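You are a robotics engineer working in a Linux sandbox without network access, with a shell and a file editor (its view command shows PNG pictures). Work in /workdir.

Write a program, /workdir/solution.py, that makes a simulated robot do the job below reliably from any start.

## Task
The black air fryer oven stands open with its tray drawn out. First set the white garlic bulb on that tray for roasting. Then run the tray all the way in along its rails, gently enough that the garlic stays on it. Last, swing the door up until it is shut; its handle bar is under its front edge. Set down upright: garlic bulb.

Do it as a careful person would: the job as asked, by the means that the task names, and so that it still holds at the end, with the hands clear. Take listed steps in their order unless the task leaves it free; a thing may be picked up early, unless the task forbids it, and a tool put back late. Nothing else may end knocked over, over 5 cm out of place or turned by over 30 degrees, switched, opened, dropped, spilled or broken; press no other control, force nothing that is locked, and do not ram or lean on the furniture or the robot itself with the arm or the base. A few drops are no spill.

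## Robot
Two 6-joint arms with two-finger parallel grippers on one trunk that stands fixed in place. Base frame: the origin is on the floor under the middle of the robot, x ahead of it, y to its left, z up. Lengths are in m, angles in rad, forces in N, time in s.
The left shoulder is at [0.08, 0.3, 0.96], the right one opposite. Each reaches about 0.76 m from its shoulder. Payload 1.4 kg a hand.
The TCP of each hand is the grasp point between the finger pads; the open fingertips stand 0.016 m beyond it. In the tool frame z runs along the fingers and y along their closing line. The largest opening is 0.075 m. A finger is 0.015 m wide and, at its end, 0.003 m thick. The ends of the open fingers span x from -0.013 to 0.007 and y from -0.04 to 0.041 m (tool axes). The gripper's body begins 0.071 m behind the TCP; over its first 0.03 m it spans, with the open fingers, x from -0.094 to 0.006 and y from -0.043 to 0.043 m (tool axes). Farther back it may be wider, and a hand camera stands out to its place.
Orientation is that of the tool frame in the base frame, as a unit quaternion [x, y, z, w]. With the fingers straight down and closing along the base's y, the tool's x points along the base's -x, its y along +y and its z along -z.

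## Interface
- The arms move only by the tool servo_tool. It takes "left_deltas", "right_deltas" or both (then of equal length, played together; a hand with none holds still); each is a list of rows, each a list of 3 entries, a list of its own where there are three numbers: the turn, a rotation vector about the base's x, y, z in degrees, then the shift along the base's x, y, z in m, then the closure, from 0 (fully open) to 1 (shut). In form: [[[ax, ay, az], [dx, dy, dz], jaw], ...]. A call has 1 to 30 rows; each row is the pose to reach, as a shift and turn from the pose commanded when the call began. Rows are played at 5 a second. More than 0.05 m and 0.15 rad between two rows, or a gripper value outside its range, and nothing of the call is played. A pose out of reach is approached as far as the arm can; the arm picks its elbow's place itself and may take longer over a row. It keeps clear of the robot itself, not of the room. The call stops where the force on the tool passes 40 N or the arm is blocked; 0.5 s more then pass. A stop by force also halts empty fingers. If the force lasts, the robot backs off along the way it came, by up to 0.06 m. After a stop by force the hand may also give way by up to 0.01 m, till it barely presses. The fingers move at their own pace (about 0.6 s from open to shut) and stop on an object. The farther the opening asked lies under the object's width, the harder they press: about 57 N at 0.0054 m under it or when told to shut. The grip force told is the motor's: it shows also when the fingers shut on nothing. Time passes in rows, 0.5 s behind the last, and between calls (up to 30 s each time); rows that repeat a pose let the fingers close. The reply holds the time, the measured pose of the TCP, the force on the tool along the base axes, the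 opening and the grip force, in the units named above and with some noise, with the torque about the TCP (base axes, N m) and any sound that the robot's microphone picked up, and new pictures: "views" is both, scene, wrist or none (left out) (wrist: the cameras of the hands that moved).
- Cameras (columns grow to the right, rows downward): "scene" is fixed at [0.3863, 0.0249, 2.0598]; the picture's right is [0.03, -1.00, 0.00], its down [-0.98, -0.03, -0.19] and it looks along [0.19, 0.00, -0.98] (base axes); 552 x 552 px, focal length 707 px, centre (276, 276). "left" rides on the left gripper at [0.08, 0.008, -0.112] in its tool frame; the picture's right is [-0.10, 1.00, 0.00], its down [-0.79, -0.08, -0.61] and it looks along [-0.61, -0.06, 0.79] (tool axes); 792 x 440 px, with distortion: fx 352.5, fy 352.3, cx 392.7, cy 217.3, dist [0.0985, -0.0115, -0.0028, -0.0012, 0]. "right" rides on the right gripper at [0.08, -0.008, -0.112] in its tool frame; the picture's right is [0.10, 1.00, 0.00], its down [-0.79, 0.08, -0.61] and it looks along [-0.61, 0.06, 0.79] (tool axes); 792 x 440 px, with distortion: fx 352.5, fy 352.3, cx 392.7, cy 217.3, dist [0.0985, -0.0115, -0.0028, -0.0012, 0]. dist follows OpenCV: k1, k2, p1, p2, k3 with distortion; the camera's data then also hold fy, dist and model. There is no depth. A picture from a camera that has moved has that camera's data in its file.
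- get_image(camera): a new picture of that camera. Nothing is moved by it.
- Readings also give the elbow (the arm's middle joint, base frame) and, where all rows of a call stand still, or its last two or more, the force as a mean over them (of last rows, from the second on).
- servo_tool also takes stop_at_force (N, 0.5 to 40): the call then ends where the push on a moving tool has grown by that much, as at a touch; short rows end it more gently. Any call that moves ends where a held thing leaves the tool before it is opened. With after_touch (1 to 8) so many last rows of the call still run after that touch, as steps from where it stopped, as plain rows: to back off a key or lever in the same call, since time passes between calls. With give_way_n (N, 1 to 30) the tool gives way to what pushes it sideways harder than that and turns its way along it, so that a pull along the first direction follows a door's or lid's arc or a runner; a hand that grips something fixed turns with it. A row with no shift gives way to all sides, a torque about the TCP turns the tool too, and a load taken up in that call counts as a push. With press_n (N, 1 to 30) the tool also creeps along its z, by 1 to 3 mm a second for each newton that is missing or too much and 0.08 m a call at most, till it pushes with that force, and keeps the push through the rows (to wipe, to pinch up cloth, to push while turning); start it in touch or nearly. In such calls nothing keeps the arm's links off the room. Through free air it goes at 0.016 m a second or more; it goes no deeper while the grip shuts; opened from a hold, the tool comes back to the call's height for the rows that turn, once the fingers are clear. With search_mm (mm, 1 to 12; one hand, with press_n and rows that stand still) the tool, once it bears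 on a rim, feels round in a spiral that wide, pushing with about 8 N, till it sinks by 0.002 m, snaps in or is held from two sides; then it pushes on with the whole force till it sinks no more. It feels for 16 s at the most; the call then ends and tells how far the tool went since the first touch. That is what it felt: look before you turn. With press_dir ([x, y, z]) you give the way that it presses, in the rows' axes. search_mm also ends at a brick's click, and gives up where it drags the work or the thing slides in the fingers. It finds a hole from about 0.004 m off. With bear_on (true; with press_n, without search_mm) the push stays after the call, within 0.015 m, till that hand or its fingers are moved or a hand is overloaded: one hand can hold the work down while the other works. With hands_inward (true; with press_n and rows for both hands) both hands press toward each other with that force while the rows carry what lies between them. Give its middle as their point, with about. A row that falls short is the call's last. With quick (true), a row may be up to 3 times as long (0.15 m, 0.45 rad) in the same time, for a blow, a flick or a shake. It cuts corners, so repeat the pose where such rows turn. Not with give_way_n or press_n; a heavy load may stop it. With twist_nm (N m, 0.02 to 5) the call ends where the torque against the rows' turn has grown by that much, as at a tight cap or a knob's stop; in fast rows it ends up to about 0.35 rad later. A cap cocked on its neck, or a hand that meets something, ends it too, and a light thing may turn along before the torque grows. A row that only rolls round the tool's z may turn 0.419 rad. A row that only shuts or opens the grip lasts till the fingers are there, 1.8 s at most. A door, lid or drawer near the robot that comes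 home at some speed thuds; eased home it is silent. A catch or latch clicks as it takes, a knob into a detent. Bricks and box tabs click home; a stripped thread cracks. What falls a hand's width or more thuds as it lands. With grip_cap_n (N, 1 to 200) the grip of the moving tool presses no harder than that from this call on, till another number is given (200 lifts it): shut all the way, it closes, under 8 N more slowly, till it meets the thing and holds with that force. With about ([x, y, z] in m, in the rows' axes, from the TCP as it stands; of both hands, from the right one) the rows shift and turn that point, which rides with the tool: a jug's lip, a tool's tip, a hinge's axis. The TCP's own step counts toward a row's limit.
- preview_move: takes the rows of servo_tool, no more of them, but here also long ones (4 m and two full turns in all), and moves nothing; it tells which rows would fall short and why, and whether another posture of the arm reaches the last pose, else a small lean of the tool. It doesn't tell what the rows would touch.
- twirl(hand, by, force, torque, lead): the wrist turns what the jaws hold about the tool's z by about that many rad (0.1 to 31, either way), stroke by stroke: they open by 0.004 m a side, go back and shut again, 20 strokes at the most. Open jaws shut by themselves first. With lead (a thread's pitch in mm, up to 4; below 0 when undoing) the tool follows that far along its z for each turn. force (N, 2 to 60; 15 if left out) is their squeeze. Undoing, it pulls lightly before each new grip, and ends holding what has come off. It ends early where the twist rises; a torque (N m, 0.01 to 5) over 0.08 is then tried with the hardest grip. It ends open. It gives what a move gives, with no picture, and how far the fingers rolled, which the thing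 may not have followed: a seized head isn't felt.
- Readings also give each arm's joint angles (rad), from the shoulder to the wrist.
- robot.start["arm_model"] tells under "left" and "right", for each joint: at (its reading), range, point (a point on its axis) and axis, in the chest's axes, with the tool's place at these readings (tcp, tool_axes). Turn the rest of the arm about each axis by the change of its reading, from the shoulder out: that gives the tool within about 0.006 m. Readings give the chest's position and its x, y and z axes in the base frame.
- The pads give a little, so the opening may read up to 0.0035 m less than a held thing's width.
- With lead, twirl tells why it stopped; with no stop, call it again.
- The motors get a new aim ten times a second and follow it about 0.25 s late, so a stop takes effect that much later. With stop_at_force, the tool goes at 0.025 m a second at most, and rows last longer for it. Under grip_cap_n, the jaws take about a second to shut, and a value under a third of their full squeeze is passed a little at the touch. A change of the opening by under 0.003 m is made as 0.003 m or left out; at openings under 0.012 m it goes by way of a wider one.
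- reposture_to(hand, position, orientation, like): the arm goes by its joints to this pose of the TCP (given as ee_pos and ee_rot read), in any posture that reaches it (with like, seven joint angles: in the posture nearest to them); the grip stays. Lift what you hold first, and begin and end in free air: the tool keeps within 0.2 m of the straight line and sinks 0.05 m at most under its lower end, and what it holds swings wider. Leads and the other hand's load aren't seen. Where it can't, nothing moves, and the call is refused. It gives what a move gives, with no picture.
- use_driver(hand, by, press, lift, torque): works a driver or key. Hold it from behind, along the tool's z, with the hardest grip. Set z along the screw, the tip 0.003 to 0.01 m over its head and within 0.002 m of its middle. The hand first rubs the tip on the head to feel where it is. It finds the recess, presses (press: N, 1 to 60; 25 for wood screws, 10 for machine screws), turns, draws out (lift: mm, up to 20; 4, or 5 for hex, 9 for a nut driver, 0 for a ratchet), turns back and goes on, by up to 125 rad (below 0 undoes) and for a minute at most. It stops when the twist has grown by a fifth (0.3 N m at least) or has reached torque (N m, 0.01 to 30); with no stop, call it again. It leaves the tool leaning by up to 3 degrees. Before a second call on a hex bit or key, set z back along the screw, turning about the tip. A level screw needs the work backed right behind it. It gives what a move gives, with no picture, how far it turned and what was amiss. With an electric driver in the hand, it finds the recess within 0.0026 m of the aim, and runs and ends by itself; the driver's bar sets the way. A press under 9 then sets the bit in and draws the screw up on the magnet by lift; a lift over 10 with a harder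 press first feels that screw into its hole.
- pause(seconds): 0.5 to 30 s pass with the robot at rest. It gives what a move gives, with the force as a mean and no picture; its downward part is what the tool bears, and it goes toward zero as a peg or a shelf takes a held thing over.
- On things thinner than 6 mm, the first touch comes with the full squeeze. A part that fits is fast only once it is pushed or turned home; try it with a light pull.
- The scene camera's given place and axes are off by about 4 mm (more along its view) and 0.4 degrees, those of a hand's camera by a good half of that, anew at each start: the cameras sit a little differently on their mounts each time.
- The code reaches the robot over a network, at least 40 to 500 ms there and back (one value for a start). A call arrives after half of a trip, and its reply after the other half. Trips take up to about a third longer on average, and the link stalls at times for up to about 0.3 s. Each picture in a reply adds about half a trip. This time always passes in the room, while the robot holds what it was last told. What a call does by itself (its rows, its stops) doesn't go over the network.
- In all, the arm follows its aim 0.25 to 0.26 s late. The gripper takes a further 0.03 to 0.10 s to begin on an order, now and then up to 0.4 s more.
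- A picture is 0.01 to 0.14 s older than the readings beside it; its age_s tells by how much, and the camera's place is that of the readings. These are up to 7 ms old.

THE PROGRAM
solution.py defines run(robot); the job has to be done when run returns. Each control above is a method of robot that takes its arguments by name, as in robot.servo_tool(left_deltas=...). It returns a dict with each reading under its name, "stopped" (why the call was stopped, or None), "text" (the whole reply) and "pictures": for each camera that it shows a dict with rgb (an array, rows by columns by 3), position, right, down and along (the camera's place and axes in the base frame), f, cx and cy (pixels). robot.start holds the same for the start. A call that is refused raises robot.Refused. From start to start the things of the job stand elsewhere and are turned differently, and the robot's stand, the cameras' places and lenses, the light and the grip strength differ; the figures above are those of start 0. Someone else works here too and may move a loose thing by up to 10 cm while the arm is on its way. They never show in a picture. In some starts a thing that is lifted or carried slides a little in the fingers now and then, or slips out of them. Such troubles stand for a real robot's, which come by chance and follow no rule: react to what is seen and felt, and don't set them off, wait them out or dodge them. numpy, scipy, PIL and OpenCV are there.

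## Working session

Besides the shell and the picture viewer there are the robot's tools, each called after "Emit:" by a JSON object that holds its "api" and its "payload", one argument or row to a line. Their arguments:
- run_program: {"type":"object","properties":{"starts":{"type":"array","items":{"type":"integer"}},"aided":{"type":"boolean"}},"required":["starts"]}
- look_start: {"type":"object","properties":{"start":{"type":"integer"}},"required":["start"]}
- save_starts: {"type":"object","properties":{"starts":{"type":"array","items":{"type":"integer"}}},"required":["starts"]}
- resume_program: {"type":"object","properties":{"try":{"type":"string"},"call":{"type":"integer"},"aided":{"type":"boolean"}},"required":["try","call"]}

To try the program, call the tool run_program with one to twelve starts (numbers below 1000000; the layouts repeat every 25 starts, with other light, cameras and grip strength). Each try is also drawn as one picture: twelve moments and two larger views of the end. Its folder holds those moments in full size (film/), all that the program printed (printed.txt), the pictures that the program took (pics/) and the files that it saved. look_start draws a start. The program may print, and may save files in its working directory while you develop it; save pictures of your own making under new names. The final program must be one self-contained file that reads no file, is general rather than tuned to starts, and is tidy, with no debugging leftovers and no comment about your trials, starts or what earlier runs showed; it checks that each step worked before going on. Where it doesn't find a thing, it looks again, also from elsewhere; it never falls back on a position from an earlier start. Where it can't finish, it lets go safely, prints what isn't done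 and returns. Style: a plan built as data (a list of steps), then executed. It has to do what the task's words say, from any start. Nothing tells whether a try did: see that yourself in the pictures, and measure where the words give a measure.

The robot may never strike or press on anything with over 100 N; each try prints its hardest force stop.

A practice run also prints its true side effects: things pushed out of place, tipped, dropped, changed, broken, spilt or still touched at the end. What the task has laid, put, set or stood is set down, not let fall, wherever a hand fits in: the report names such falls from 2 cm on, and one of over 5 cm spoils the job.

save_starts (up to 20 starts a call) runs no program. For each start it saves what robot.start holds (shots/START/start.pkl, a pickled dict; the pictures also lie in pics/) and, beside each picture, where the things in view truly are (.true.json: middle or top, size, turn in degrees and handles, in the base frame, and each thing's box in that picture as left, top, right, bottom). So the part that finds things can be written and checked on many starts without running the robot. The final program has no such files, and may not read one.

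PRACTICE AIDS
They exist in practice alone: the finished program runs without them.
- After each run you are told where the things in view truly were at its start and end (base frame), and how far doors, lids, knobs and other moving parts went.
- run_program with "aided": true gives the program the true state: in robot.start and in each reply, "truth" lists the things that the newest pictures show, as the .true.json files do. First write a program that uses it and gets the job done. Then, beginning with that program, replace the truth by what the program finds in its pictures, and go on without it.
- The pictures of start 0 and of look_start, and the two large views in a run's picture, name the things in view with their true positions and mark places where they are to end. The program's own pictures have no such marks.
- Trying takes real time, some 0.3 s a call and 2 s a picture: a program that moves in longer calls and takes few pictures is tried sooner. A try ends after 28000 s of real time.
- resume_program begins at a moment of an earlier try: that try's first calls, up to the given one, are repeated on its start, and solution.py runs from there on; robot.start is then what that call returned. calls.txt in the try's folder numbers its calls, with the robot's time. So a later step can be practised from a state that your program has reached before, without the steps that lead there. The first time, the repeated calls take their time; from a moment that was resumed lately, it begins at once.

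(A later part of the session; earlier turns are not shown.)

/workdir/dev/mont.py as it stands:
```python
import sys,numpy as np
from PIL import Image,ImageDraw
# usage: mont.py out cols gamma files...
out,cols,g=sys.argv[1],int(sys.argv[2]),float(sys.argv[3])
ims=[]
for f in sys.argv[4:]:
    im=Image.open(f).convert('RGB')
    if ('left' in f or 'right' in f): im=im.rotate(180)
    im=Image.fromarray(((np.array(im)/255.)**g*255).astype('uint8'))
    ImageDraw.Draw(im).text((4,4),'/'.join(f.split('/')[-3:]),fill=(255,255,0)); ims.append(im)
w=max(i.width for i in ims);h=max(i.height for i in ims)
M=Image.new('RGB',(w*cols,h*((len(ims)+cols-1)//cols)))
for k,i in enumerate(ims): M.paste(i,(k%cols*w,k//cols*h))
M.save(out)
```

```bash
cd /workdir/runs/013_start7; grep -v 'down\|push\|grasp' notes.txt | cut -c1-200 | sed -n '/^\[166\] inspect/,/^\[186\]/p'; python3 ../../dev/mont.py ../../pics/z.png 2 1 ov_166_lie0.jpg ov_166_lie1.jpg $(ls ov_1[67]*pick.jpg | head -4)
```

```text
[166] inspect right [np.float64(-51.1), np.float64(20.9)] 90.0 150.0 0.55 [-1.5  2.1 -2.3] [([0.546, -0.242, 0.932], 105)]
[166] carry right 0.014 -0.006 [-47.1  58.  180. ] [-2.  0.  5.] [-229.  -270.    23.6] [16.4 32.   0. ] 17.102
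    c167 r t303.7 n24 d[54.4 78.8 26.6] j0.00 -> [ 509.9 -211.5 1030.4] F[-6.6, -4.7, -3.6] w0.0749 g0.0  
    c168 r t304.5 n1 d[0. 0. 0.] j0.00 -> [ 509.9 -211.5 1030.5] F[-4.5, -2.6, -3.1] w0.0749 g0.1  
[168] pick right tilt [-1.5  2.2  2.6] miss [ -7.1   2.4 -12.1] off [10.4 -9.4  9.8] 0.383 [-48.9  60.  178.7] [([0.546, -0.242, 0.932], 105)]
[168] carry! right 0.014 -0.006 [-47.1  58.  180. ] [-2.  0.  5.] [-229.  -270.    23.6] [16.4 32.   0. ] 17.102
    c169 r t307.3 n6 d[ 17.2 -17.  -50.9] j0.00 -> [ 529.  -225.5  979.8] F[1.5, 1.8, 1.3] w0.0749 g0.0  
    c170 r t308.1 n1 d[0. 0. 0.] j0.00 -> [ 529.  -225.5  979.8] F[1.0, 1.0, 2.6] w0.0749 g0.1  
[170] pick right tilt [-1.5  2.2  2.6] miss [-0.2 -2.3  0.5] off [10.5 -7.1  9.3] 0.343 [-46.7  58.1 179.9] [([0.546, -0.242, 0.932], 105)]
    c171 r t309.8 n5 d[-25.3  29.3  62.1] j0.00 -> [ 504.3 -198.9 1029.7] F[-0.4, -0.9, -2.1] w0.0749 g0.1  
[171] TROUBLE the garlic is not where it was
    c172 r t310.6 n1 d[0. 0. 0.] j0.00 -> [ 504.3 -198.8 1029.7] F[0.3, 0.2, -1.5] w0.0749 g0.0  
[172] RESULT [([0.546, -0.242, 0.932], 105)]
    c173 r t316.1 n24 d[-178.5  -71.4  -15.7] j0.00 -> [ 324.5 -270.2 1024.8] F[2.3, 1.1, 3.6] w0.0749 g0.0  
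    c174 r t316.9 n1 d[0. 0. 0.] j0.00 -> [ 324.4 -270.2 1024.8] F[1.9, 1.1, 2.1] w0.0749 g0.0  
[174] survey [-225.1 -372.2   21. ] 0.664 [([0.546, -0.242, 0.932], 105)]
    c175 r t320.3 n12 d[154.  108.6 -38. ] j0.00 -> [ 477.3 -161.7  987.1] F[-5.9, -4.8, -2.1] w0.0749 g0.1  
    c176 r t321.1 n1 d[0. 0. 0.] j0.00 -> [ 477.5 -161.5  987.5] F[-3.7, -4.2, -1.4] w0.0749 g0.1  
    c177 r t325.1 n16 d[ -29.1 -124.3    4.2] j0.00 -> [ 451.  -285.1  987.7] F[5.1, 0.7, 3.0] w0.0749 g0.1  
    c178 r t325.9 n1 d[0. 0. 0.] j0.00 -> [ 450.8 -285.2  987.3] F[4.3, 0.9, 1.1] w0.0749 g0.0  
[178] lies [(90, 150, 0.536), (90, 140, 0.523), (123, -20, 0.512), (90, 160, 0.51), (123, -10, 0.502), (90, -20, 0.497), (90, -10, 0.487), (0, 0, 0.384)]
[178] inspect right [np.float64(-51.1), np.float64(20.9)] 90.0 150.0 0.536 [ 3.8 -2.7 10. ] [([0.546, -0.242, 0.932], 105)]
[178] carry right 0.014 -0.006 [-47.1  62.  180. ] [-2.  0.  5.] [-229.  -270.    23.6] [16.4 28.   0. ] 17.118
    c179 r t337.6 n24 d[59.9 74.  29.8] j0.00 -> [ 508.6 -212.5 1022. ] F[-7.4, -4.0, -4.0] w0.0749 g0.1  
    c180 r t338.4 n1 d[0. 0. 0.] j0.00 -> [ 508.7 -212.6 1022.2] F[-2.6, -3.4, -1.5] w0.0749 g0.0  
[180] pick right tilt [-1.3  1.9  2.8] miss [ 0.1 -0.  -2.3] off [10.2 -9.3 12.1] 0.363 [-47.6  64.3 179.3] [([0.546, -0.242, 0.932], 105)]
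[180] carry! right 0.014 -0.006 [-47.1  62.  180. ] [-2.  0.  5.] [-229.  -270.    23.6] [16.4 28.   0. ] 17.118
    c181 r t341.2 n6 d[ 19.9 -18.1 -43.7] j0.00 -> [ 527.6 -228.1  979.6] F[0.5, 0.8, 1.3] w0.0749 g0.1  
    c182 r t342.0 n1 d[ 3.4 -5.4 -7. ] j0.00 -> [ 531.1 -233.6  974.6] F[2.4, 1.8, 2.8] w0.0749 g0.0  
    c183 r t342.8 n1 d[0. 0. 0.] j0.00 -> [ 531.  -233.6  974.1] F[0.1, 0.6, 1.4] w0.0749 g0.1  
[183] pick right tilt [-1.3  1.9  2.8] miss [ 2.6 -2.1 -0.6] off [ 7.7 -7.2 12.7] 0.314 [ -46.2   61.7 -179.2] [([0.546, -0.242, 0.932], 105)]
    c184 r t344.5 n5 d[-25.2  25.6  66.9] j0.00 -> [ 507.7 -210.6 1026.4] F[0.5, -0.6, -2.6] w0.0749 g0.0  
[184] TROUBLE the garlic is not where it was
    c185 r t345.3 n1 d[0. 0. 0.] j0.00 -> [ 507.7 -210.6 1026.4] F[0.3, -0.3, -1.7] w0.0749 g0.1  
[185] RESULT [([0.546, -0.242, 0.932], 105)]
    c186 r t350.8 n24 d[-183.5  -61.   -14.9] j0.00 -> [ 324.2 -271.2 1020.9] F[1.6, 1.4, 3.2] w0.0749 g0.1  
    c187 r t351.6 n1 d[0. 0. 0.] j0.00 -> [ 324.2 -271.3 1020.9] F[1.2, 1.7, 2.2] w0.0749 g0.0  
[187] survey [-225.  -372.2   21. ] 0.664 [([0.546, -0.242, 0.932], 105)]
    c188 r t355.0 n12 d[153.9 108.6 -37.7] j0.00 -> [ 475.8 -162.9  984.9] F[-6.6, -4.8, -3.6] w0.0749 g0.0  
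    c189 r t355.8 n1 d[0. 0. 0.] j0.00 -> [ 475.8 -162.9  984.9] F[-4.7, -4.1, -2.1] w0.0749 g0.1  
    c190 r t359.9 n17 d[ -28.7 -121.6    4.5] j0.00 -> [ 450.2 -283.2  985.7] F[4.0, 1.1, 2.4] w0.0749 g0.0  
    c191 r t360.7 n1 d[0. 0. 0.] j0.00 -> [ 450.1 -283.3  985.6] F[3.3, 0.5, 1.7] w0.0749 g0.1  
[191] lies [(90, 150, 0.513), (90, 140, 0.497), (90, 160, 0.493), (123, -20, 0.492), (123, -30, 0.479), (90, -20, 0.477), (123, -10, 0.474), (0, 0, 0.374)]
[191] inspect right [np.float64(-51.1), np.float64(20.9)] 90.0 150.0 0.513 [ 5.6 -1.6 13.9] [([0.546, -0.242, 0.932], 105)]
[191] carry right 0.014 -0.006 [-47.1  50.  180. ] [-2.  0.  5.] [-229.  -270.    23.6] [16.4 40.   0. ] 17.124
    c192 r t372.1 n24 d[46.8 83.5 16.9] j0.00 -> [ 495.7 -201.8 1005.4] F[-5.7, -4.7, -3.1] w0.0749 g0.0  
    c193 r t372.9 n1 d[0. 0. 0.] j0.00 -> [ 495.7 -201.8 1005.5] F[-3.0, -3.3, -0.5] w0.0749 g0.2  
[193] pick right tilt [-2.   2.4  2.5] miss [0.6 1.  8.9] off [  9.6 -10.3   3.2] 0.37 [-48.9  52.1 178.4] [([0.546, -0.242, 0.932], 105)]
[193] carry! right 0.014 -0.006 [-47.1  50.  180. ] [-2.  0.  5.] [-229.  -270.    23.6] [16.4 40.   0. ] 17.124
    c194 r t375.4 n5 d[ 25.5 -20.4 -25.5] j0.00 -> [ 520.8 -218.7  984.6] F[-1.0, -0.2, 1.8] w0.0749 g0.0  
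    c195 r t376.4 n2 d[ 4.5 -7.3 -8.7] j0.00 -> [ 524.5 -226.7  976.1] F[0.1, 0.8, 1.9] w0.0749 g0.0  
    c196 r t377.2 n1 d[0. 0. 0.] j0.00 -> [ 524.6 -226.5  975.2] F[-1.7, 0.0, 2.0] w0.0749 g0.0  
[196] pick right tilt [-2.   2.4  2.5] miss [-0.1 -2.  -1.7] off [ 9.7 -8.3  4.9] 0.351 [-46.8  49.8 179.9] [([0.546, -0.242, 0.932], 105)]
    c197 r t378.9 n5 d[-32.9  34.3  58.3] j0.00 -> [ 494.6 -192.8 1018.5] F[-1.3, -1.7, -3.1] w0.0749 g0.0  
[197] TROUBLE the garlic is not where it was
    c198 r t379.8 n1 d[0. 0. 0.] j0.00 -> [ 494.6 -192.8 1018.7] F[-0.4, -0.4, -2.1] w0.0749 g0.0  
[198] RESULT [([0.546, -0.242, 0.932], 105)]
    c199 r t385.4 n24 d[-167.   -74.2    1.9] j0.00 -> [ 326.2 -267.8 1030.3] F[-0.3, -0.3, 0.0] w0.0749 g0.0  
    c200 r t386.2 n1 d[0. 0. 0.] j0.00 -> [ 326.2 -267.9 1030.2] F[1.0, 1.1, 2.5] w0.0749 g0.0  
[200] survey [-225.  -372.1   21. ] 0.664 [([0.546, -0.242, 0.932], 105)]
    c201 r t389.6 n12 d[154.2 108.6 -38.7] j0.00 -> [ 479.8 -159.9  993.4] F[2.4, 2.5, 1.6] w0.0749 g0.0  
    c202 r t390.4 n1 d[0. 0. 0.] j0.00 -> [ 480.2 -159.1  993.4] F[0.0, -0.7, 1.2] w0.0749 g0.0  
    c203 r t394.3 n16 d[ -30.2 -123.6    4.7] j0.00 -> [ 450.8 -282.   994. ] F[2.8, 0.1, 1.8] w0.0749 g0.0  
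    c204 r t395.1 n1 d[0. 0. 0.] j0.00 -> [ 450.7 -282.   993.9] F[3.2, 0.5, 1.2] w0.0749 g0.1  
[204] lies [(90, 150, 0.542), (90, 140, 0.519), (90, -20, 0.496), (123, -50, 0.491), (90, 160, 0.491), (90, 130, 0.489), (123, -10, 0.489), (0, 0, 0.39)]
[204] inspect right [np.float64(-51.1), np.float64(20.9)] 90.0 150.0 0.542 [ 3.  -5.3  4.3] [([0.546, -0.242, 0.932], 105)]
[204] carry right 0.014 -0.006 [-47.1  50.  180. ] [-2.  0.  5.] [-229.  -270.    23.6] [16.4 40.   0. ] 17.109
    c205 r t406.7 n24 d[46.9 84.  16.8] j0.00 -> [ 497.6 -200.1 1015.2] F[-4.2, -3.7, -1.3] w0.0749 g0.0  
    c206 r t407.5 n1 d[0. 0. 0.] j0.00 -> [ 497.3 -199.2 1015.3] F[-2.5, -1.7, -0.4] w0.0749 g0.0  
[206] pick right tilt [-2.   2.5  2.5] miss [-0.8 -0.  -0.2] off [ 10.4 -10.3   3.4] 0.395 [-48.5  52.3 178.3] [([0.546, -0.242, 0.932], 105)]
[206] carry! right 0.014 -0.006 [-47.1  50.  180. ] [-2.  0.  5.] [-229.  -270.    23.6] [16.4 40.   0. ] 17.109
    c207 r t410.0 n5 d[ 24.3 -22.9 -34.6] j0.00 -> [ 520.8 -218.9  983.4] F[-3.7, -2.7, 0.2] w0.0749 g0.1  
    c208 r t411.0 n2 d[ 4.1 -6.9 -7.5] j0.00 -> [ 525.2 -226.7  976.6] F[-1.4, -0.5, 0.5] w0.0749 g0.2  
    c209 r t411.8 n1 d[0. 0. 0.] j0.00 -> [ 525.2 -226.8  976.6] F[-0.7, 0.5, 1.4] w0.0749 g0.0  
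[209] pick right tilt [-2.   2.5  2.5] miss [ 0.3 -2.6 -1.8] off [10.1 -7.7  5.2] 0.352 [ -46.9   49.8 -179.9] [([0.546, -0.242, 0.932], 105)]
    c210 r t413.6 n5 d[-31.5  34.8  58.8] j0.00 -> [ 495.  -193.7 1020.1] F[-0.9, -1.9, -2.7] w0.0749 g0.1  
[210] TROUBLE the garlic is not where it was
    c211 r t414.4 n1 d[0. 0. 0.] j0.00 -> [ 495.1 -193.6 1020.3] F[0.7, -0.7, -1.4] w0.0749 g0.0  
[211] RESULT [([0.546, -0.242, 0.932], 105)]
    c212 r t419.9 n24 d[-168.2  -73.9    0.5] j0.00 -> [ 325.8 -268.3 1031.5] F[1.7, 1.9, 3.1] w0.0749 g0.1  
    c213 r t420.7 n1 d[0. 0. 0.] j0.00 -> [ 325.8 -268.4 1031.4] F[0.7, 1.9, 2.8] w0.0749 g0.1  
[213] survey [-225.3 -371.9   21. ] 0.666 [([0.546, -0.242, 0.932], 105)]
    c214 r t424.0 n12 d[154.  108.7 -38.8] j0.00 -> [ 479.9 -159.6  991.7] F[-6.2, -5.1, -3.9] w0.0749 g0.1  
    c215 r t424.8 n1 d[0. 0. 0.] j0.00 -> [ 479.8 -159.5  991.7] F[-5.1, -3.8, -2.1] w0.0749 g0.1  
    c216 r t428.8 n16 d[ -29.8 -125.7    4.6] j0.00 -> [ 451.  -284.1  994.1] F[6.8, 0.4, 2.2] w0.0749 g0.1  
    c217 r t429.6 n1 d[0. 0. 0.] j0.00 -> [ 450.6 -284.2  993.8] F[2.8, -0.1, 1.1] w0.0749 g0.1  
[217] lies [(90, 150, 0.538), (90, 140, 0.52), (123, -20, 0.5), (90, 160, 0.499), (90, 130, 0.494), (90, -20, 0.488), (90, -30, 0.487), (0, 0, 0.375)]
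[217] inspect right [np.float64(-51.1), np.float64(20.9)] 90.0 150.0 0.538 [ 3.9 -3.4  3. ] [([0.546, -0.242, 0.932], 105)]
[217] carry right 0.014 -0.006 [-47.1  62.  180. ] [-2.  0.  5.] [-229.  -270.    23.6] [16.4 28.   0. ] 17.091
    c218 r t440.8 n24 d[59.5 73.7 29.8] j0.00 -> [ 508.8 -212.5 1026.7] F[-9.1, -6.0, -4.8] w0.0749 g0.1  
    c219 r t441.6 n1 d[0. 0. 0.] j0.00 -> [ 509.  -212.5 1026.9] F[-4.1, -3.5, -3.4] w0.0749 g0.2  
[219] pick right tilt [-1.4  2.   2.8] miss [ 0.1 -1.5 -8.9] off [10.3 -8.8 12.4] 0.367 [-48.   64.1 179.1] [([0.546, -0.242, 0.932], 105)]
[219] carry! right 0.014 -0.006 [-47.1  62.  180. ] [-2.  0.  5.] [-229.  -270.    23.6] [16.4 28.   0. ] 17.091
    c220 r t444.3 n6 d[ 19.8 -18.6 -48.4] j0.00 -> [ 528.5 -227.9  981.1] F[-0.4, 1.3, 1.7] w0.0749 g0.0  
    c221 r t445.3 n2 d[ 2.5 -5.9 -8.6] j0.00 -> [ 532.4 -233.4  973.8] F[1.4, 1.8, 3.2] w0.0749 g0.1  
    c222 r t446.1 n1 d[0. 0. 0.] j0.00 -> [ 532.3 -233.3  973.9] F[-0.2, 1.4, 1.7] w0.0749 g0.1  
[222] pick right tilt [-1.4  2.   2.8] miss [ 4.  -2.4 -1.6] off [ 6.3 -6.4 14. ] 0.321 [ -46.3   61.8 -179.7] [([0.546, -0.242, 0.932], 105)]
    c223 r t447.8 n5 d[-22.6  26.1  66.5] j0.00 -> [ 510.3 -210.  1026.2] F[-2.6, -2.7, -3.5] w0.0749 g0.0  
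[223] TROUBLE the garlic is not where it was
    c224 r t453.2 n24 d[-184.6  -61.8  -14.8] j0.00 -> [ 324.1 -271.  1020.9] F[1.6, 1.7, 2.5] w0.0749 g0.0  
    c225 r t454.0 n1 d[0. 0. 0.] j0.00 -> [ 324.1 -271.1 1020.8] F[1.0, 1.5, 1.8] w0.0749 g0.0  
[225] survey [-225.2 -372.    21. ] 0.663 [([0.546, -0.242, 0.932], 105)]
    c226 r t457.4 n12 d[153.6 108.8 -37.8] j0.00 -> [ 476.4 -164.1  983.9] F[-6.3, -6.2, -3.6] w0.0749 g0.0  
    c227 r t458.2 n1 d[0. 0. 0.] j0.00 -> [ 476.4 -164.   984. ] F[-3.1, -3.3, -1.4] w0.0749 g0.0  
    c228 r t462.2 n16 d[ -28.9 -124.5    3.8] j0.00 -> [ 449.8 -287.3  985.1] F[4.0, 0.2, 2.3] w0.0749 g0.1  
    c229 r t463.0 n1 d[0. 0. 0.] j0.00 -> [ 449.7 -287.4  985. ] F[2.9, 1.0, 0.6] w0.0749 g0.0  
[229] lies [(90, 150, 0.531), (90, 140, 0.505), (123, -20, 0.504), (90, 160, 0.501), (123, -10, 0.493), (90, -20, 0.484), (123, -30, 0.482), (0, 0, 0.374)]
[229] inspect right [np.float64(-51.1), np.float64(20.9)] 90.0 150.0 0.531 [ 4.3  0.4 13.1] [([0.546, -0.242, 0.932], 105)]
[229] carry right 0.014 -0.006 [-47.1  62.  180. ] [-2.  0.  5.] [-229.  -270.    23.6] [16.4 28.   0. ] 17.094
    c230 r t474.6 n24 d[59.9 73.8 30.5] j0.00 -> [ 507.3 -214.1 1018.7] F[-6.0, -2.6, -3.1] w0.0749 g0.0  
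    c231 r t475.4 n1 d[0. 0. 0.] j0.00 -> [ 507.3 -214.1 1018.8] F[-4.4, -2.8, -2.8] w0.0749 g0.1  
[231] pick right tilt [-1.4  2.   2.8] miss [ 1.8  2.6 10.9] off [  8.5 -11.4   1.5] 0.324 [-48.3  64.2 179.1] [([0.546, -0.242, 0.932], 105)]
[231] TROUBLE the garlic is not where it was
    c232 r t481.1 n24 d[-184.5  -58.     3.5] j0.00 -> [ 324.2 -271.2 1020.8] F[2.1, 0.6, 3.6] w0.0749 g0.1  
    c233 r t481.9 n1 d[0. 0. 0.] j0.00 -> [ 324.2 -271.2 1020.8] F[1.1, 1.8, 2.1] w0.0749 g0.1  
[233] survey [-225.  -372.1   21. ] 0.663 [([0.546, -0.242, 0.932], 105)]
    c234 r t485.2 n12 d[153.9 108.7 -37.8] j0.00 -> [ 477.9 -163.6  985. ] F[-6.3, -5.7, -4.1] w0.0749 g0.0  
    c235 r t486.0 n1 d[0. 0. 0.] j0.00 -> [ 477.9 -163.5  985.1] F[-3.7, -4.5, -2.0] w0.0749 g0.0  
    c236 r t489.9 n16 d[ -29.1 -126.6    3.3] j0.00 -> [ 449.5 -288.1  984.3] F[4.8, 0.4, 1.5] w0.0749 g0.0  
    c237 r t490.7 n1 d[0. 0. 0.] j0.00 -> [ 449.5 -288.1  984.3] F[3.5, 0.4, 1.9] w0.0749 g0.0  
[237] lies [(90, 150, 0.516), (90, 140, 0.514), (90, 160, 0.499), (123, -20, 0.48), (123, -30, 0.477), (123, -10, 0.473), (123, -40, 0.469), (0, 0, 0.379)]
[237] inspect right [np.float64(-51.1), np.float64(20.9)] 90.0 150.0 0.516 [ 7.7 -3.9 11. ] [([0.546, -0.242, 0.932], 105)]
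[237] carry right 0.014 -0.006 [-47.1  58.  180. ] [-2.  0.  5.] [-229.  -270.    23.6] [16.4 32.   0. ] 17.111
    c238 r t501.9 n24 d[55.9 80.8 26.9] j0.00 -> [ 505.  -209.2 1014.1] F[-6.0, -4.9, -3.0] w0.0749 g0.0  
    c239 r t502.7 n1 d[0. 0. 0.] j0.00 -> [ 505.  -209.2 1014.2] F[-4.7, -2.1, -2.2] w0.0749 g0.0  
[239] pick right tilt [-1.5  2.   2.6] miss [0.5 0.4 2.6] off [ 9.8 -9.2  9.7] 0.373 [-48.2  60.2 179.1] [([0.546, -0.242, 0.932], 105)]
[239] carry! right 0.014 -0.006 [-47.1  58.  180. ] [-2.  0.  5.] [-229.  -270.    23.6] [16.4 32.   0. ] 17.111
    c240 r t505.1 n5 d[ 21.2 -18.9 -35.5] j0.00 -> [ 525.4 -224.4  982.9] F[0.3, 0.9, 2.6] w0.0749 g0.1  
    c241 r t506.1 n2 d[ 3.8 -6.9 -9.6] j0.00 -> [ 530.  -231.8  973.4] F[-0.8, 0.8, 1.4] w0.0749 g0.1  
    c242 r t506.9 n1 d[0. 0. 0.] j0.00 -> [ 530.  -231.9  973.3] F[0.7, 1.1, 2.5] w0.0749 g0.2  
[242] pick right tilt [-1.5  2.   2.6] miss [-0.6 -1.5 -0.3] off [10.4 -7.8 10. ] 0.336 [ -46.2   57.8 -179.6] [([0.546, -0.242, 0.932], 105)]
    c243 r t508.6 n5 d[-26.4  28.9  64.4] j0.00 -> [ 503.9 -204.4 1023.5] F[0.0, -0.5, -2.5] w0.0749 g0.1  
[243] TROUBLE the garlic is not where it was
    c244 r t514.1 n24 d[-179.   -65.3   -9.2] j0.00 -> [ 325.4 -270.9 1023.4] F[2.0, 1.4, 3.5] w0.0749 g0.1  
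    c245 r t514.9 n1 d[0. 0. 0.] j0.00 -> [ 325.3 -271.  1023.3] F[1.0, 0.5, 1.7] w0.0749 g0.1  
[245] survey [-225.  -372.1   21. ] 0.66 [([0.546, -0.242, 0.932], 105)]
    c246 r t518.2 n12 d[154.  108.6 -37.8] j0.00 -> [ 479.8 -162.3  986.5] F[2.8, 2.6, 1.5] w0.0749 g0.1  
    c247 r t519.0 n1 d[0. 0. 0.] j0.00 -> [ 480.  -161.6  986.4] F[-0.1, -1.6, 0.2] w0.0749 g0.0  
    c248 r t522.9 n16 d[ -28.9 -125.1    4. ] j0.00 -> [ 450.9 -285.9  986.8] F[3.3, 0.1, 1.5] w0.0749 g0.1  
    c249 r t523.7 n1 d[0. 0. 0.] j0.00 -> [ 450.8 -286.5  986.9] F[3.4, 0.3, 0.9] w0.0749 g0.1  
[249] lies [(90, 150, 0.544), (90, 140, 0.515), (90, 160, 0.511), (90, -20, 0.498), (123, -20, 0.494), (123, -10, 0.488), (123, -30, 0.484), (0, 0, 0.365)]
[249] inspect right [np.float64(-51.1), np.float64(20.9)] 90.0 150.0 0.544 [ 3.  -1.4  9.8] [([0.546, -0.242, 0.932], 105)]
[249] carry right 0.014 -0.006 [-47.1  50.  180. ] [-2.  0.  5.] [-229.  -270.    23.6] [16.4 40.   0. ] 17.115
< truncated lines 144-208 >
....4] w0.0749 g0.0  
    c289 r t639.5 n2 d[ 3.9 -7.6 -8.7] j0.00 -> [ 525.2 -226.8  976.1] F[-0.3, 1.6, 2.9] w0.0749 g0.1  
    c290 r t640.3 n1 d[0. 0. 0.] j0.00 -> [ 525.5 -226.9  976. ] F[-0.1, 0.1, 1.6] w0.0749 g0.0  
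[290] pick right tilt [-2.1  2.7  2.4] miss [-0.1 -1.8 -1.3] off [11.  -7.6  5.6] 0.354 [ -46.4   49.8 -179.5] [([0.546, -0.242, 0.932], 105)]
    c291 r t642.0 n5 d[-31.9  34.   59.5] j0.00 -> [ 493.6 -194.7 1019.4] F[-0.5, -0.6, -2.4] w0.0749 g0.0  
[291] TROUBLE the garlic is not where it was
    c292 r t647.5 n24 d[-168.3  -74.     0.4] j0.00 -> [ 324.8 -268.3 1031.1] F[2.6, -0.1, 2.9] w0.0749 g0.0  
    c293 r t648.3 n1 d[0. 0. 0.] j0.00 -> [ 324.7 -268.6 1030.9] F[-0.7, 0.7, 0.8] w0.0749 g0.1  
[293] survey [-225.  -372.1   21. ] 0.653 [([0.546, -0.242, 0.932], 105)]
    c294 r t651.6 n12 d[154.4 108.5 -38.9] j0.00 -> [ 479.5 -159.3  992. ] F[-1.3, -2.2, -0.4] w0.0749 g0.0  
    c295 r t652.4 n1 d[0. 0. 0.] j0.00 -> [ 479.5 -159.2  991.9] F[-1.5, -3.1, -1.8] w0.0749 g0.0  
    c296 r t656.4 n16 d[ -30.4 -126.5    4.3] j0.00 -> [ 449.8 -285.9  993. ] F[2.3, 1.5, -0.9] w0.0749 g0.1  
    c297 r t657.1 n1 d[0. 0. 0.] j0.00 -> [ 449.8 -286.1  992.9] F[2.6, -0.4, 0.8] w0.0749 g0.0  
[297] lies [(90, 150, 0.532), (90, 140, 0.514), (90, 160, 0.501), (123, -10, 0.498), (90, -20, 0.495), (123, -20, 0.495), (60, 170, 0.49), (0, 0, 0.385)]
[297] inspect right [np.float64(-51.1), np.float64(20.9)] 90.0 150.0 0.532 [ 4.  -1.1  4.2] [([0.546, -0.242, 0.932], 105)]
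[297] carry right 0.014 -0.006 [-47.1  50.  180. ] [-2.  0.  5.] [-229.  -270.    23.6] [16.4 40.   0. ] 17.116
    c298 r t668.2 n24 d[46.4 86.5 17.2] j0.00 -> [ 495.  -200.9 1013.8] F[-0.8, 0.4, 0.8] w0.0749 g0.0  
    c299 r t669.0 n1 d[0. 0. 0.] j0.00 -> [ 495.  -200.9 1013.7] F[-0.5, -1.6, 0.3] w0.0749 g0.1  
[299] pick right tilt [-2.   2.6  2.4] miss [0.3 0.2 0.3] off [10.6 -9.7  4.1] 0.384 [-48.6  52.  178.2] [([0.546, -0.242, 0.932], 105)]
[299] carry! right 0.014 -0.006 [-47.1  50.  180. ] [-2.  0.  5.] [-229.  -270.    23.6] [16.4 40.   0. ] 17.116
    c300 r t671.4 n5 d[ 26.2 -21.8 -33.8] j0.00 -> [ 521.7 -219.4  984.7] F[-1.1, -1.1, 1.4] w0.0749 g0.1  
    c301 r t672.4 n2 d[ 3.1 -6.9 -9.5] j0.00 -> [ 525.3 -226.8  976.4] F[1.2, 1.7, 2.9] w0.0749 g0.0  
    c302 r t673.2 n1 d[0. 0. 0.] j0.00 -> [ 525.2 -226.8  976.4] F[-0.2, 1.0, 1.5] w0.0749 g0.1  
[302] pick right tilt [-2.   2.6  2.4] miss [ 0.3 -2.3 -2.1] off [10.3 -7.5  6.1] 0.355 [ -46.4   49.8 -179.6] [([0.546, -0.242, 0.932], 105)]
    c303 r t674.9 n5 d[-31.8  34.3  60.7] j0.00 -> [ 493.6 -194.3 1022. ] F[1.2, -0.3, -2.3] w0.0749 g0.1  
[303] TROUBLE the garlic is not where it was
    c304 r t680.4 n24 d[-168.   -74.     0.1] j0.00 -> [ 325.6 -268.2 1031.2] F[1.3, 1.3, 2.8] w0.0749 g0.0  
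    c305 r t681.2 n1 d[0. 0. 0.] j0.00 -> [ 325.6 -268.3 1031.2] F[1.5, 2.3, 2.3] w0.0749 g0.0  
[305] survey [-225.  -372.1   21. ] 0.664 [([0.546, -0.242, 0.932], 105)]
    c306 r t684.5 n12 d[154.3 108.5 -38.9] j0.00 -> [ 480.1 -160.2  993. ] F[-2.9, -3.1, -2.7] w0.0749 g0.1  
    c307 r t685.3 n1 d[0. 0. 0.] j0.00 -> [ 480.1 -160.2  993. ] F[-2.8, -3.2, -2.4] w0.0749 g0.0  
    c308 r t689.3 n16 d[ -29.1 -129.7    4.3] j0.00 -> [ 451.5 -288.7  994.3] F[4.0, 1.2, 1.8] w0.0749 g0.0  
    c309 r t690.1 n1 d[0. 0. 0.] j0.00 -> [ 451.3 -289.1  993.8] F[3.2, 0.6, 1.6] w0.0749 g0.0  
[309] lies [(90, 150, 0.549), (90, 140, 0.526), (123, -20, 0.523), (90, 160, 0.513), (90, -20, 0.513), (123, -10, 0.511), (123, -30, 0.503), (0, 0, 0.388)]
[309] inspect right [np.float64(-51.1), np.float64(20.9)] 90.0 150.0 0.549 [5.9 1.1 2.1] [([0.546, -0.242, 0.932], 105)]
[309] carry right 0.014 -0.006 [-47.1  62.  180. ] [-2.  0.  5.] [-229.  -270.    23.6] [16.4 28.   0. ] 17.112
    c310 r t701.6 n24 d[58.6 77.5 30.1] j0.00 -> [ 508.7 -213.4 1026.9] F[-7.6, -5.5, -4.2] w0.0749 g0.0  
    c311 r t702.4 n1 d[0. 0. 0.] j0.00 -> [ 508.8 -213.6 1027. ] F[-4.1, -2.3, -1.0] w0.0749 g0.2  
[311] pick right tilt [-1.3  1.8  2.7] miss [ 3.3  1.1 -1.3] off [  7.3 -10.8   5.4] 0.335 [-47.6  64.  179.6] [([0.546, -0.242, 0.932], 105)]
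[311] TROUBLE the garlic is not where it was
    c312 r t708.0 n24 d[-185.8  -58.6    3.2] j0.00 -> [ 322.9 -270.4 1030.1] F[1.2, 0.8, 2.8] w0.0749 g0.0  
    c313 r t708.8 n1 d[0. 0. 0.] j0.00 -> [ 322.9 -270.5 1030. ] F[1.1, 1.3, 1.9] w0.0749 g0.2  
[313] survey [-225.  -372.1   21. ] 0.666 [([0.546, -0.242, 0.932], 105)]
    c314 r t712.3 n12 d[154.  108.7 -37.6] j0.00 -> [ 476.8 -162.3  993.4] F[-7.4, -6.3, -4.1] w0.0749 g0.0  
    c315 r t713.1 n1 d[0. 0. 0.] j0.00 -> [ 476.5 -161.6  993.9] F[-4.2, -3.1, -2.0] w0.0749 g0.0  
    c316 r t717.0 n16 d[ -28.6 -126.6    3.3] j0.00 -> [ 449.2 -289.   992. ] F[4.5, 1.0, 2.0] w0.0749 g0.1  
    c317 r t717.8 n1 d[0. 0. 0.] j0.00 -> [ 449.2 -289.   991.9] F[2.9, 0.9, 1.3] w0.0749 g0.1  
[317] lies [(90, 150, 0.547), (90, 140, 0.524), (123, -10, 0.501), (123, -20, 0.5), (90, 160, 0.5), (60, 170, 0.494), (90, -30, 0.494), (0, 0, 0.388)]
[317] inspect right [np.float64(-51.1), np.float64(20.9)] 90.0 150.0 0.547 [ 4.4 -0.   4.2] [([0.546, -0.242, 0.932], 105)]
[317] carry right 0.014 -0.006 [-47.1  50.  180. ] [-2.  0.  5.] [-229.  -270.    23.6] [16.4 40.   0. ] 17.112
    c318 r t728.5 n24 d[47.6 88.8 18.4] j0.00 -> [ 496.3 -201.1 1014.8] F[1.8, 0.3, 0.4] w0.0749 g0.0  
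    c319 r t729.3 n1 d[0. 0. 0.] j0.00 -> [ 496.2 -201.1 1014.6] F[-0.7, -0.3, -0.4] w0.0749 g0.0  
[319] pick right tilt [-2.1  2.6  2.3] miss [-0.4 -0.1  1.5] off [11.  -9.6  2.6] 0.39 [-48.6  52.3 178.3] [([0.546, -0.242, 0.932], 105)]
[319] carry! right 0.014 -0.006 [-47.1  50.  180. ] [-2.  0.  5.] [-229.  -270.    23.6] [16.4 40.   0. ] 17.112
    c320 r t731.9 n5 d[ 25.  -21.4 -33.2] j0.00 -> [ 520.7 -218.6  984.5] F[2.1, 1.6, 2.6] w0.0749 g0.0  
    c321 r t732.9 n2 d[ 3.9 -7.5 -7.8] j0.00 -> [ 525.5 -226.2  978.2] F[0.5, 0.4, 1.6] w0.0749 g0.1  
    c322 r t733.7 n1 d[0. 0. 0.] j0.00 -> [ 525.5 -226.2  978.1] F[-0.7, 1.2, 1.8] w0.0749 g0.1  
[322] pick right tilt [-2.1  2.6  2.3] miss [ 0.3 -2.1 -2.9] off [10.7 -7.5  5.5] 0.354 [ -46.5   49.5 -179.8] [([0.546, -0.242, 0.932], 105)]
    c323 r t735.4 n5 d[-31.6  35.2  59.4] j0.00 -> [ 494.7 -193.9 1023.4] F[-3.0, -3.1, -3.2] w0.0749 g0.0  
[323] TROUBLE the garlic is not where it was
    c324 r t740.9 n24 d[-168.5  -74.7    0.2] j0.00 -> [ 325.1 -267.6 1032.8] F[-2.1, -0.9, 0.2] w0.0749 g0.0  
    c325 r t741.6 n1 d[0. 0. 0.] j0.00 -> [ 325.2 -267.9 1032.7] F[0.6, 1.2, 1.1] w0.0749 g0.1  
[325] survey [-225.  -372.2   21. ] 0.66 [([0.546, -0.242, 0.932], 105)]
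    c326 r t745.0 n12 d[154.4 108.4 -39. ] j0.00 -> [ 477.7 -160.4  993.7] F[-7.3, -7.0, -3.6] w0.0749 g0.1  
    c327 r t745.8 n1 d[0. 0. 0.] j0.00 -> [ 477.7 -160.3  993.7] F[-3.5, -3.5, -2.0] w0.0749 g0.0  
    c328 r t749.7 n16 d[ -29.4 -131.6    4. ] j0.00 -> [ 450.1 -290.3  994.7] F[4.0, 0.6, 2.0] w0.0749 g0.1  
    c329 r t750.5 n1 d[0. 0. 0.] j0.00 -> [ 450.1 -290.4  994.7] F[3.3, -0.1, 1.2] w0.0749 g0.0  
[329] lies [(90, 150, 0.555), (90, 140, 0.521), (123, -20, 0.51), (90, 160, 0.502), (123, -10, 0.501), (90, -30, 0.5), (90, -20, 0.496), (0, 0, 0.39)]
[329] inspect right [np.float64(-51.1), np.float64(20.9)] 90.0 150.0 0.555 [ 4.7  2.9 -0.1] [([0.546, -0.242, 0.932], 105)]
[329] carry right 0.014 -0.006 [ -47.1   62.  -180. ] [-2.  0.  5.] [-229.  -270.    23.6] [16.4 28.   0. ] 17.121
    c330 r t761.1 n24 d[58.  78.7 30.4] j0.00 -> [ 507.4 -214.3 1028.1] F[-8.3, -4.7, -3.6] w0.0749 g0.1  
    c331 r t761.9 n1 d[0. 0. 0.] j0.00 -> [ 507.4 -214.2 1028.2] F[-3.9, -3.4, -2.1] w0.0749 g0.1  
[331] pick right tilt [-1.8  2.4  3. ] miss [-0.4 -1.6 -8.8] off [11.4 -8.  11.4] 0.366 [-49.3  64.1 178.2] [([0.546, -0.242, 0.932], 105)]
[331] carry! right 0.014 -0.006 [ -47.1   62.  -180. ] [-2.  0.  5.] [-229.  -270.    23.6] [16.4 28.   0. ] 17.121
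    c332 r t764.7 n6 d[ 20.9 -17.4 -49. ] j0.00 -> [ 528.4 -228.   980.9] F[5.7, 2.8, 1.7] w0.0749 g0.1  
    c333 r t765.7 n2 d[ 2.3 -6.2 -7.6] j0.00 -> [ 531.5 -234.4  973.4] F[1.2, 1.2, 2.5] w0.0749 g0.1  
    c334 r t766.5 n1 d[0. 0. 0.] j0.00 -> [ 531.4 -234.4  973.5] F[0.9, 1.0, 1.8] w0.0749 g0.0  
[334] pick right tilt [-1.8  2.4  3. ] miss [ 4.3 -2.  -1.3] off [ 7.1 -6.  12.8] 0.317 [-47.1  61.8 179.1] [([0.546, -0.242, 0.932], 105)]
    c335 r t768.3 n5 d[-23.   25.9  64.9] j0.00 -> [ 508.6 -210.1 1028. ] F[-2.8, -4.0, -4.4] w0.0749 g0.1  
[335] TROUBLE the garlic is not where it was
    c336 r t773.7 n24 d[-184.3  -61.   -13. ] j0.00 -> [ 325.  -271.3 1023.1] F[2.9, -0.1, 3.1] w0.0749 g0.1  
    c337 r t774.5 n1 d[0. 0. 0.] j0.00 -> [ 324.6 -271.7 1022.4] F[1.0, 1.4, 2.2] w0.0749 g0.0  
[337] survey [-225.3 -371.9   21. ] 0.663 [([0.546, -0.242, 0.932], 105)]
    c338 r t777.9 n12 d[153.3 109.1 -38.5] j0.00 -> [ 476.8 -162.7  985.2] F[-6.2, -4.8, -3.6] w0.0749 g0.1  
    c339 r t778.7 n1 d[0. 0. 0.] j0.00 -> [ 476.8 -162.7  985.3] F[-4.4, -3.9, -2.6] w0.0749 g0.0  
    c340 r t782.9 n17 d[ -29.8 -123.2    4.3] j0.00 -> [ 448.3 -286.1  986.3] F[5.5, -0.2, 2.8] w0.0749 g0.1  
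    c341 r t783.7 n1 d[0. 0. 0.] j0.00 -> [ 448.2 -286.   986.2] F[3.5, 0.6, 1.7] w0.0749 g0.2  
[341] lies [(90, 150, 0.517), (90, 140, 0.517), (123, -20, 0.491), (90, 160, 0.491), (90, -30, 0.477), (123, -30, 0.476), (123, -10, 0.473), (0, 0, 0.371)]
[341] inspect right [np.float64(-51.1), np.float64(20.9)] 90.0 150.0 0.517 [ 7.2 -4.7 11.9] [([0.546, -0.242, 0.932], 105)]
[341] carry right 0.014 -0.006 [-47.1  50.  180. ] [-2.  0.  5.] [-229.  -270.    23.6] [16.4 40.   0. ] 17.082
    c342 r t794.5 n24 d[46.7 83.8 17.4] j0.00 -> [ 494.  -203.4 1008.3] F[-4.0, -3.8, -1.3] w0.0749 g0.0  
    c343 r t795.3 n1 d[0. 0. 0.] j0.00 -> [ 493.9 -203.3 1008.2] F[-1.1, -1.7, 0.4] w0.0749 g0.0  
[343] pick right tilt [-2.   2.3  2.5] miss [ 5.7 -0.2  1.3] off [ 5.7 -7.8 10.1] 0.388 [-48.6  52.  178.7] [([0.546, -0.242, 0.932], 105)]
[343] carry! right 0.014 -0.006 [-47.1  50.  180. ] [-2.  0.  5.] [-229.  -270.    23.6] [16.4 40.   0. ] 17.082
    c344 r t798.0 n6 d[ 30.9 -21.5 -34.7] j0.00 -> [ 524.5 -220.9  975.5] F[-0.5, 1.0, 2.4] w0.0749 g0.0  
    c345 r t799.0 n2 d[ 4.3 -7.2 -6.6] j0.00 -> [ 528.9 -228.9  970. ] F[-1.4, -0.9, 1.6] w0.0749 g0.2  
    c346 r t799.8 n1 d[0. 0. 0.] j0.00 -> [ 529.  -228.9  970.1] F[-0.2, 0.2, 1.3] w0.0749 g0.0  
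[346] pick right tilt [-2.   2.3  2.5] miss [-3.7 -0.2  4.5] off [ 9.4 -7.7  5.6] 0.346 [-46.6  49.8 179.9] [([0.546, -0.242, 0.932], 105)]
    c347 r t801.6 n5 d[-32.1  34.3  59.5] j0.00 -> [ 498.2 -196.5 1014.2] F[0.4, -0.6, -3.2] w0.0749 g0.0  
[347] TROUBLE the garlic is not where it was
    c348 r t807.0 n24 d[-167.6  -74.2    0. ] j0.00 -> [ 330.2 -269.1 1024.4] F[1.3, 1.5, 1.6] w0.0749 g0.0  
    c349 r t807.8 n1 d[0. 0. 0.] j0.00 -> [ 330.2 -269.2 1024.4] F[1.7, 0.8, 0.8] w0.0749 g0.1  
[349] survey [-225.1 -372.    21. ] 0.661 [([0.546, -0.242, 0.932], 105)]
    c350 r t811.2 n12 d[154.1 108.7 -38.6] j0.00 -> [ 483.4 -163.3  987.2] F[-6.3, -5.8, -3.8] w0.0749 g0.0  
    c351 r t812.0 n1 d[0. 0. 0.] j0.00 -> [ 483.4 -163.2  987.3] F[-3.7, -3.9, -2.6] w0.0749 g0.0  
    c352 r t815.9 n16 d[ -29.3 -126.5    4.6] j0.00 -> [ 455.5 -287.2  987.5] F[2.0, 1.3, 0.8] w0.0749 g0.1  
    c353 r t816.7 n1 d[0. 0. 0.] j0.00 -> [ 455.4 -287.2  987.4] F[3.7, 0.9, 0.6] w0.0749 g0.0  
[353] lies [(90, 150, 0.536), (90, 140, 0.515), (90, 160, 0.508), (123, -20, 0.502), (90, -20, 0.494), (123, -30, 0.49), (90, -30, 0.489), (0, 0, 0.385)]
[353] inspect right [np.float64(-51.1), np.float64(20.9)] 90.0 150.0 0.536 [ 0.9 -0.2  9.6] [([0.546, -0.242, 0.932], 105)]
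[353] carry right 0.014 -0.006 [-47.1  50.  180. ] [-2.  0.  5.] [-229.  -270.    23.6] [16.4 40.   0. ] 17.098
    c354 r t827.6 n24 d[46.  86.6 17.1] j0.00 -> [ 500.2 -202.4 1008.6] F[3.1, 0.5, 1.0] w0.0749 g0.1  
    c355 r t828.4 n1 d[0. 0. 0.] j0.00 -> [ 500.1 -202.4 1008.4] F[-1.0, -0.8, 0.7] w0.0749 g0.1  
[355] pick right tilt [-1.9  2.5  2.4] miss [-0.7  0.  -0.7] off [ 6.4 -7.9 10.8] 0.383 [-48.9  52.1 178.3] [([0.546, -0.242, 0.932], 105)]
[355] carry! right 0.014 -0.006 [-47.1  50.  180. ] [-2.  0.  5.] [-229.  -270.    23.6] [16.4 40.   0. ] 17.098
    c356 r t830.9 n5 d[ 25.3 -22.2 -35. ] j0.00 -> [ 525.1 -221.3  977.5] F[1.1, 1.1, 2.4] w0.0749 g0.1  
    c357 r t831.9 n2 d[ 3.7 -6.8 -8.9] j0.00 -> [ 530.  -228.5  968.2] F[-0.8, 0.3, 1.2] w0.0749 g0.0  
    c358 r t832.7 n1 d[0. 0. 0.] j0.00 -> [ 530.  -228.5  968.2] F[-1.1, 0.5, 0.5] w0.0749 g0.1  
[358] pick right tilt [-1.9  2.5  2.4] miss [-3.7 -0.2  5.4] off [10.1 -7.7  5.5] 0.345 [-46.9  49.8 179.9] [([0.546, -0.242, 0.932], 105)]
    c359 r t834.4 n5 d[-31.1  34.9  58.9] j0.00 -> [ 499.1 -196.  1012.8] F[-2.9, -2.6, -3.2] w0.0749 g0.1  
[359] TROUBLE the garlic is not where it was
    c360 r t839.8 n24 d[-169.   -74.7    1.5] j0.00 -> [ 329.2 -270.2 1023.6] F[1.5, 1.1, 2.3] w0.0749 g0.0  
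    c361 r t840.6 n1 d[0. 0. 0.] j0.00 -> [ 329.2 -270.2 1023.6] F[1.7, 1.2, 2.1] w0.0749 g0.1  
[361] survey [-225.1 -372.    21. ] 0.663 [([0.546, -0.242, 0.932], 105)]
    c362 r t844.1 n12 d[154.2 108.6 -38.7] j0.00 -> [ 482.3 -162.3  985.7] F[-7.0, -6.1, -3.5] w0.0749 g0.1  
    c363 r t844.9 n1 d[0. 0. 0.] j0.00 -> [ 482.6 -162.1  985.8] F[-5.2, -4.5, -3.5] w0.0749 g0.1  
    c364 r t849.0 n17 d[ -30.9 -122.6    4.6] j0.00 -> [ 454.1 -284.3  986.6] F[3.9, 0.5, 1.6] w0.0749 g0.1  
    c365 r t849.8 n1 d[0. 0. 0.] j0.00 -> [ 454.  -284.3  986.6] F[2.9, 0.8, 1.8] w0.0749 g0.1  
[365] lies [(90, 150, 0.536), (90, 160, 0.512), (123, -20, 0.51), (90, 140, 0.504), (90, -20, 0.499), (90, -30, 0.493), (123, -10, 0.493), (0, 0, 0.377)]
[365] inspect right [np.float64(-51.1), np.float64(20.9)] 90.0 150.0 0.536 [ 1.8 -2.1 12. ] [([0.546, -0.242, 0.932], 105)]
[365] carry right 0.014 -0.006 [-47.1  50.  180. ] [-2.  0.  5.] [-229.  -270.    23.6] [16.4 40.   0. ] 17.101
    c366 r t860.5 n24 d[47.  82.8 16.7] j0.00 -> [ 498.9 -201.7 1007.4] F[-2.6, -2.6, -0.1] w0.0749 g0.1  
    c367 r t861.3 n1 d[0. 0. 0.] j0.00 -> [ 498.9 -201.6 1007.4] F[-2.3, -1.9, -0.5] w0.0749 g0.0  
[367] pick right tilt [-2.   2.5  2.5] miss [-3.9  2.6  8.1] off [ 10.3 -10.5   2.7] 0.377 [-48.4  52.2 178.8] [([0.546, -0.242, 0.932], 105)]
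[367] carry! right 0.014 -0.006 [-47.1  50.  180. ] [-2.  0.  5.] [-229.  -270.    23.6] [16.4 40.   0. ] 17.101
    c368 r t863.5 n4 d[ 22.1 -20.1 -26.4] j0.00 -> [ 521.4 -219.   985.3] F[-0.2, 0.5, 0.9] w0.0749 g0.1  
    c369 r t864.5 n2 d[ 3.3 -6.6 -8.8] j0.00 -> [ 525.  -227.8  974.4] F[0.9, 1.2, 0.2] w0.0749 g0.1  
    c370 r t865.3 n1 d[0. 0. 0.] j0.00 -> [ 524.9 -227.9  974.4] F[0.5, 0.6, 0.9] w0.0749 g0.1  
[370] pick right tilt [-2.   2.5  2.5] miss [ 0.5 -2.5 -2.7] off [ 9.8 -7.9  5.4] 0.35 [-47.3  49.8 179.2] [([0.546, -0.242, 0.932], 105)]
    c371 r t867.0 n5 d[-31.6  33.3  57.4] j0.00 -> [ 494.7 -194.3 1019.6] F[-0.7, -0.6, -3.0] w0.0749 g0.1  
[371] TROUBLE the garlic is not where it was
```

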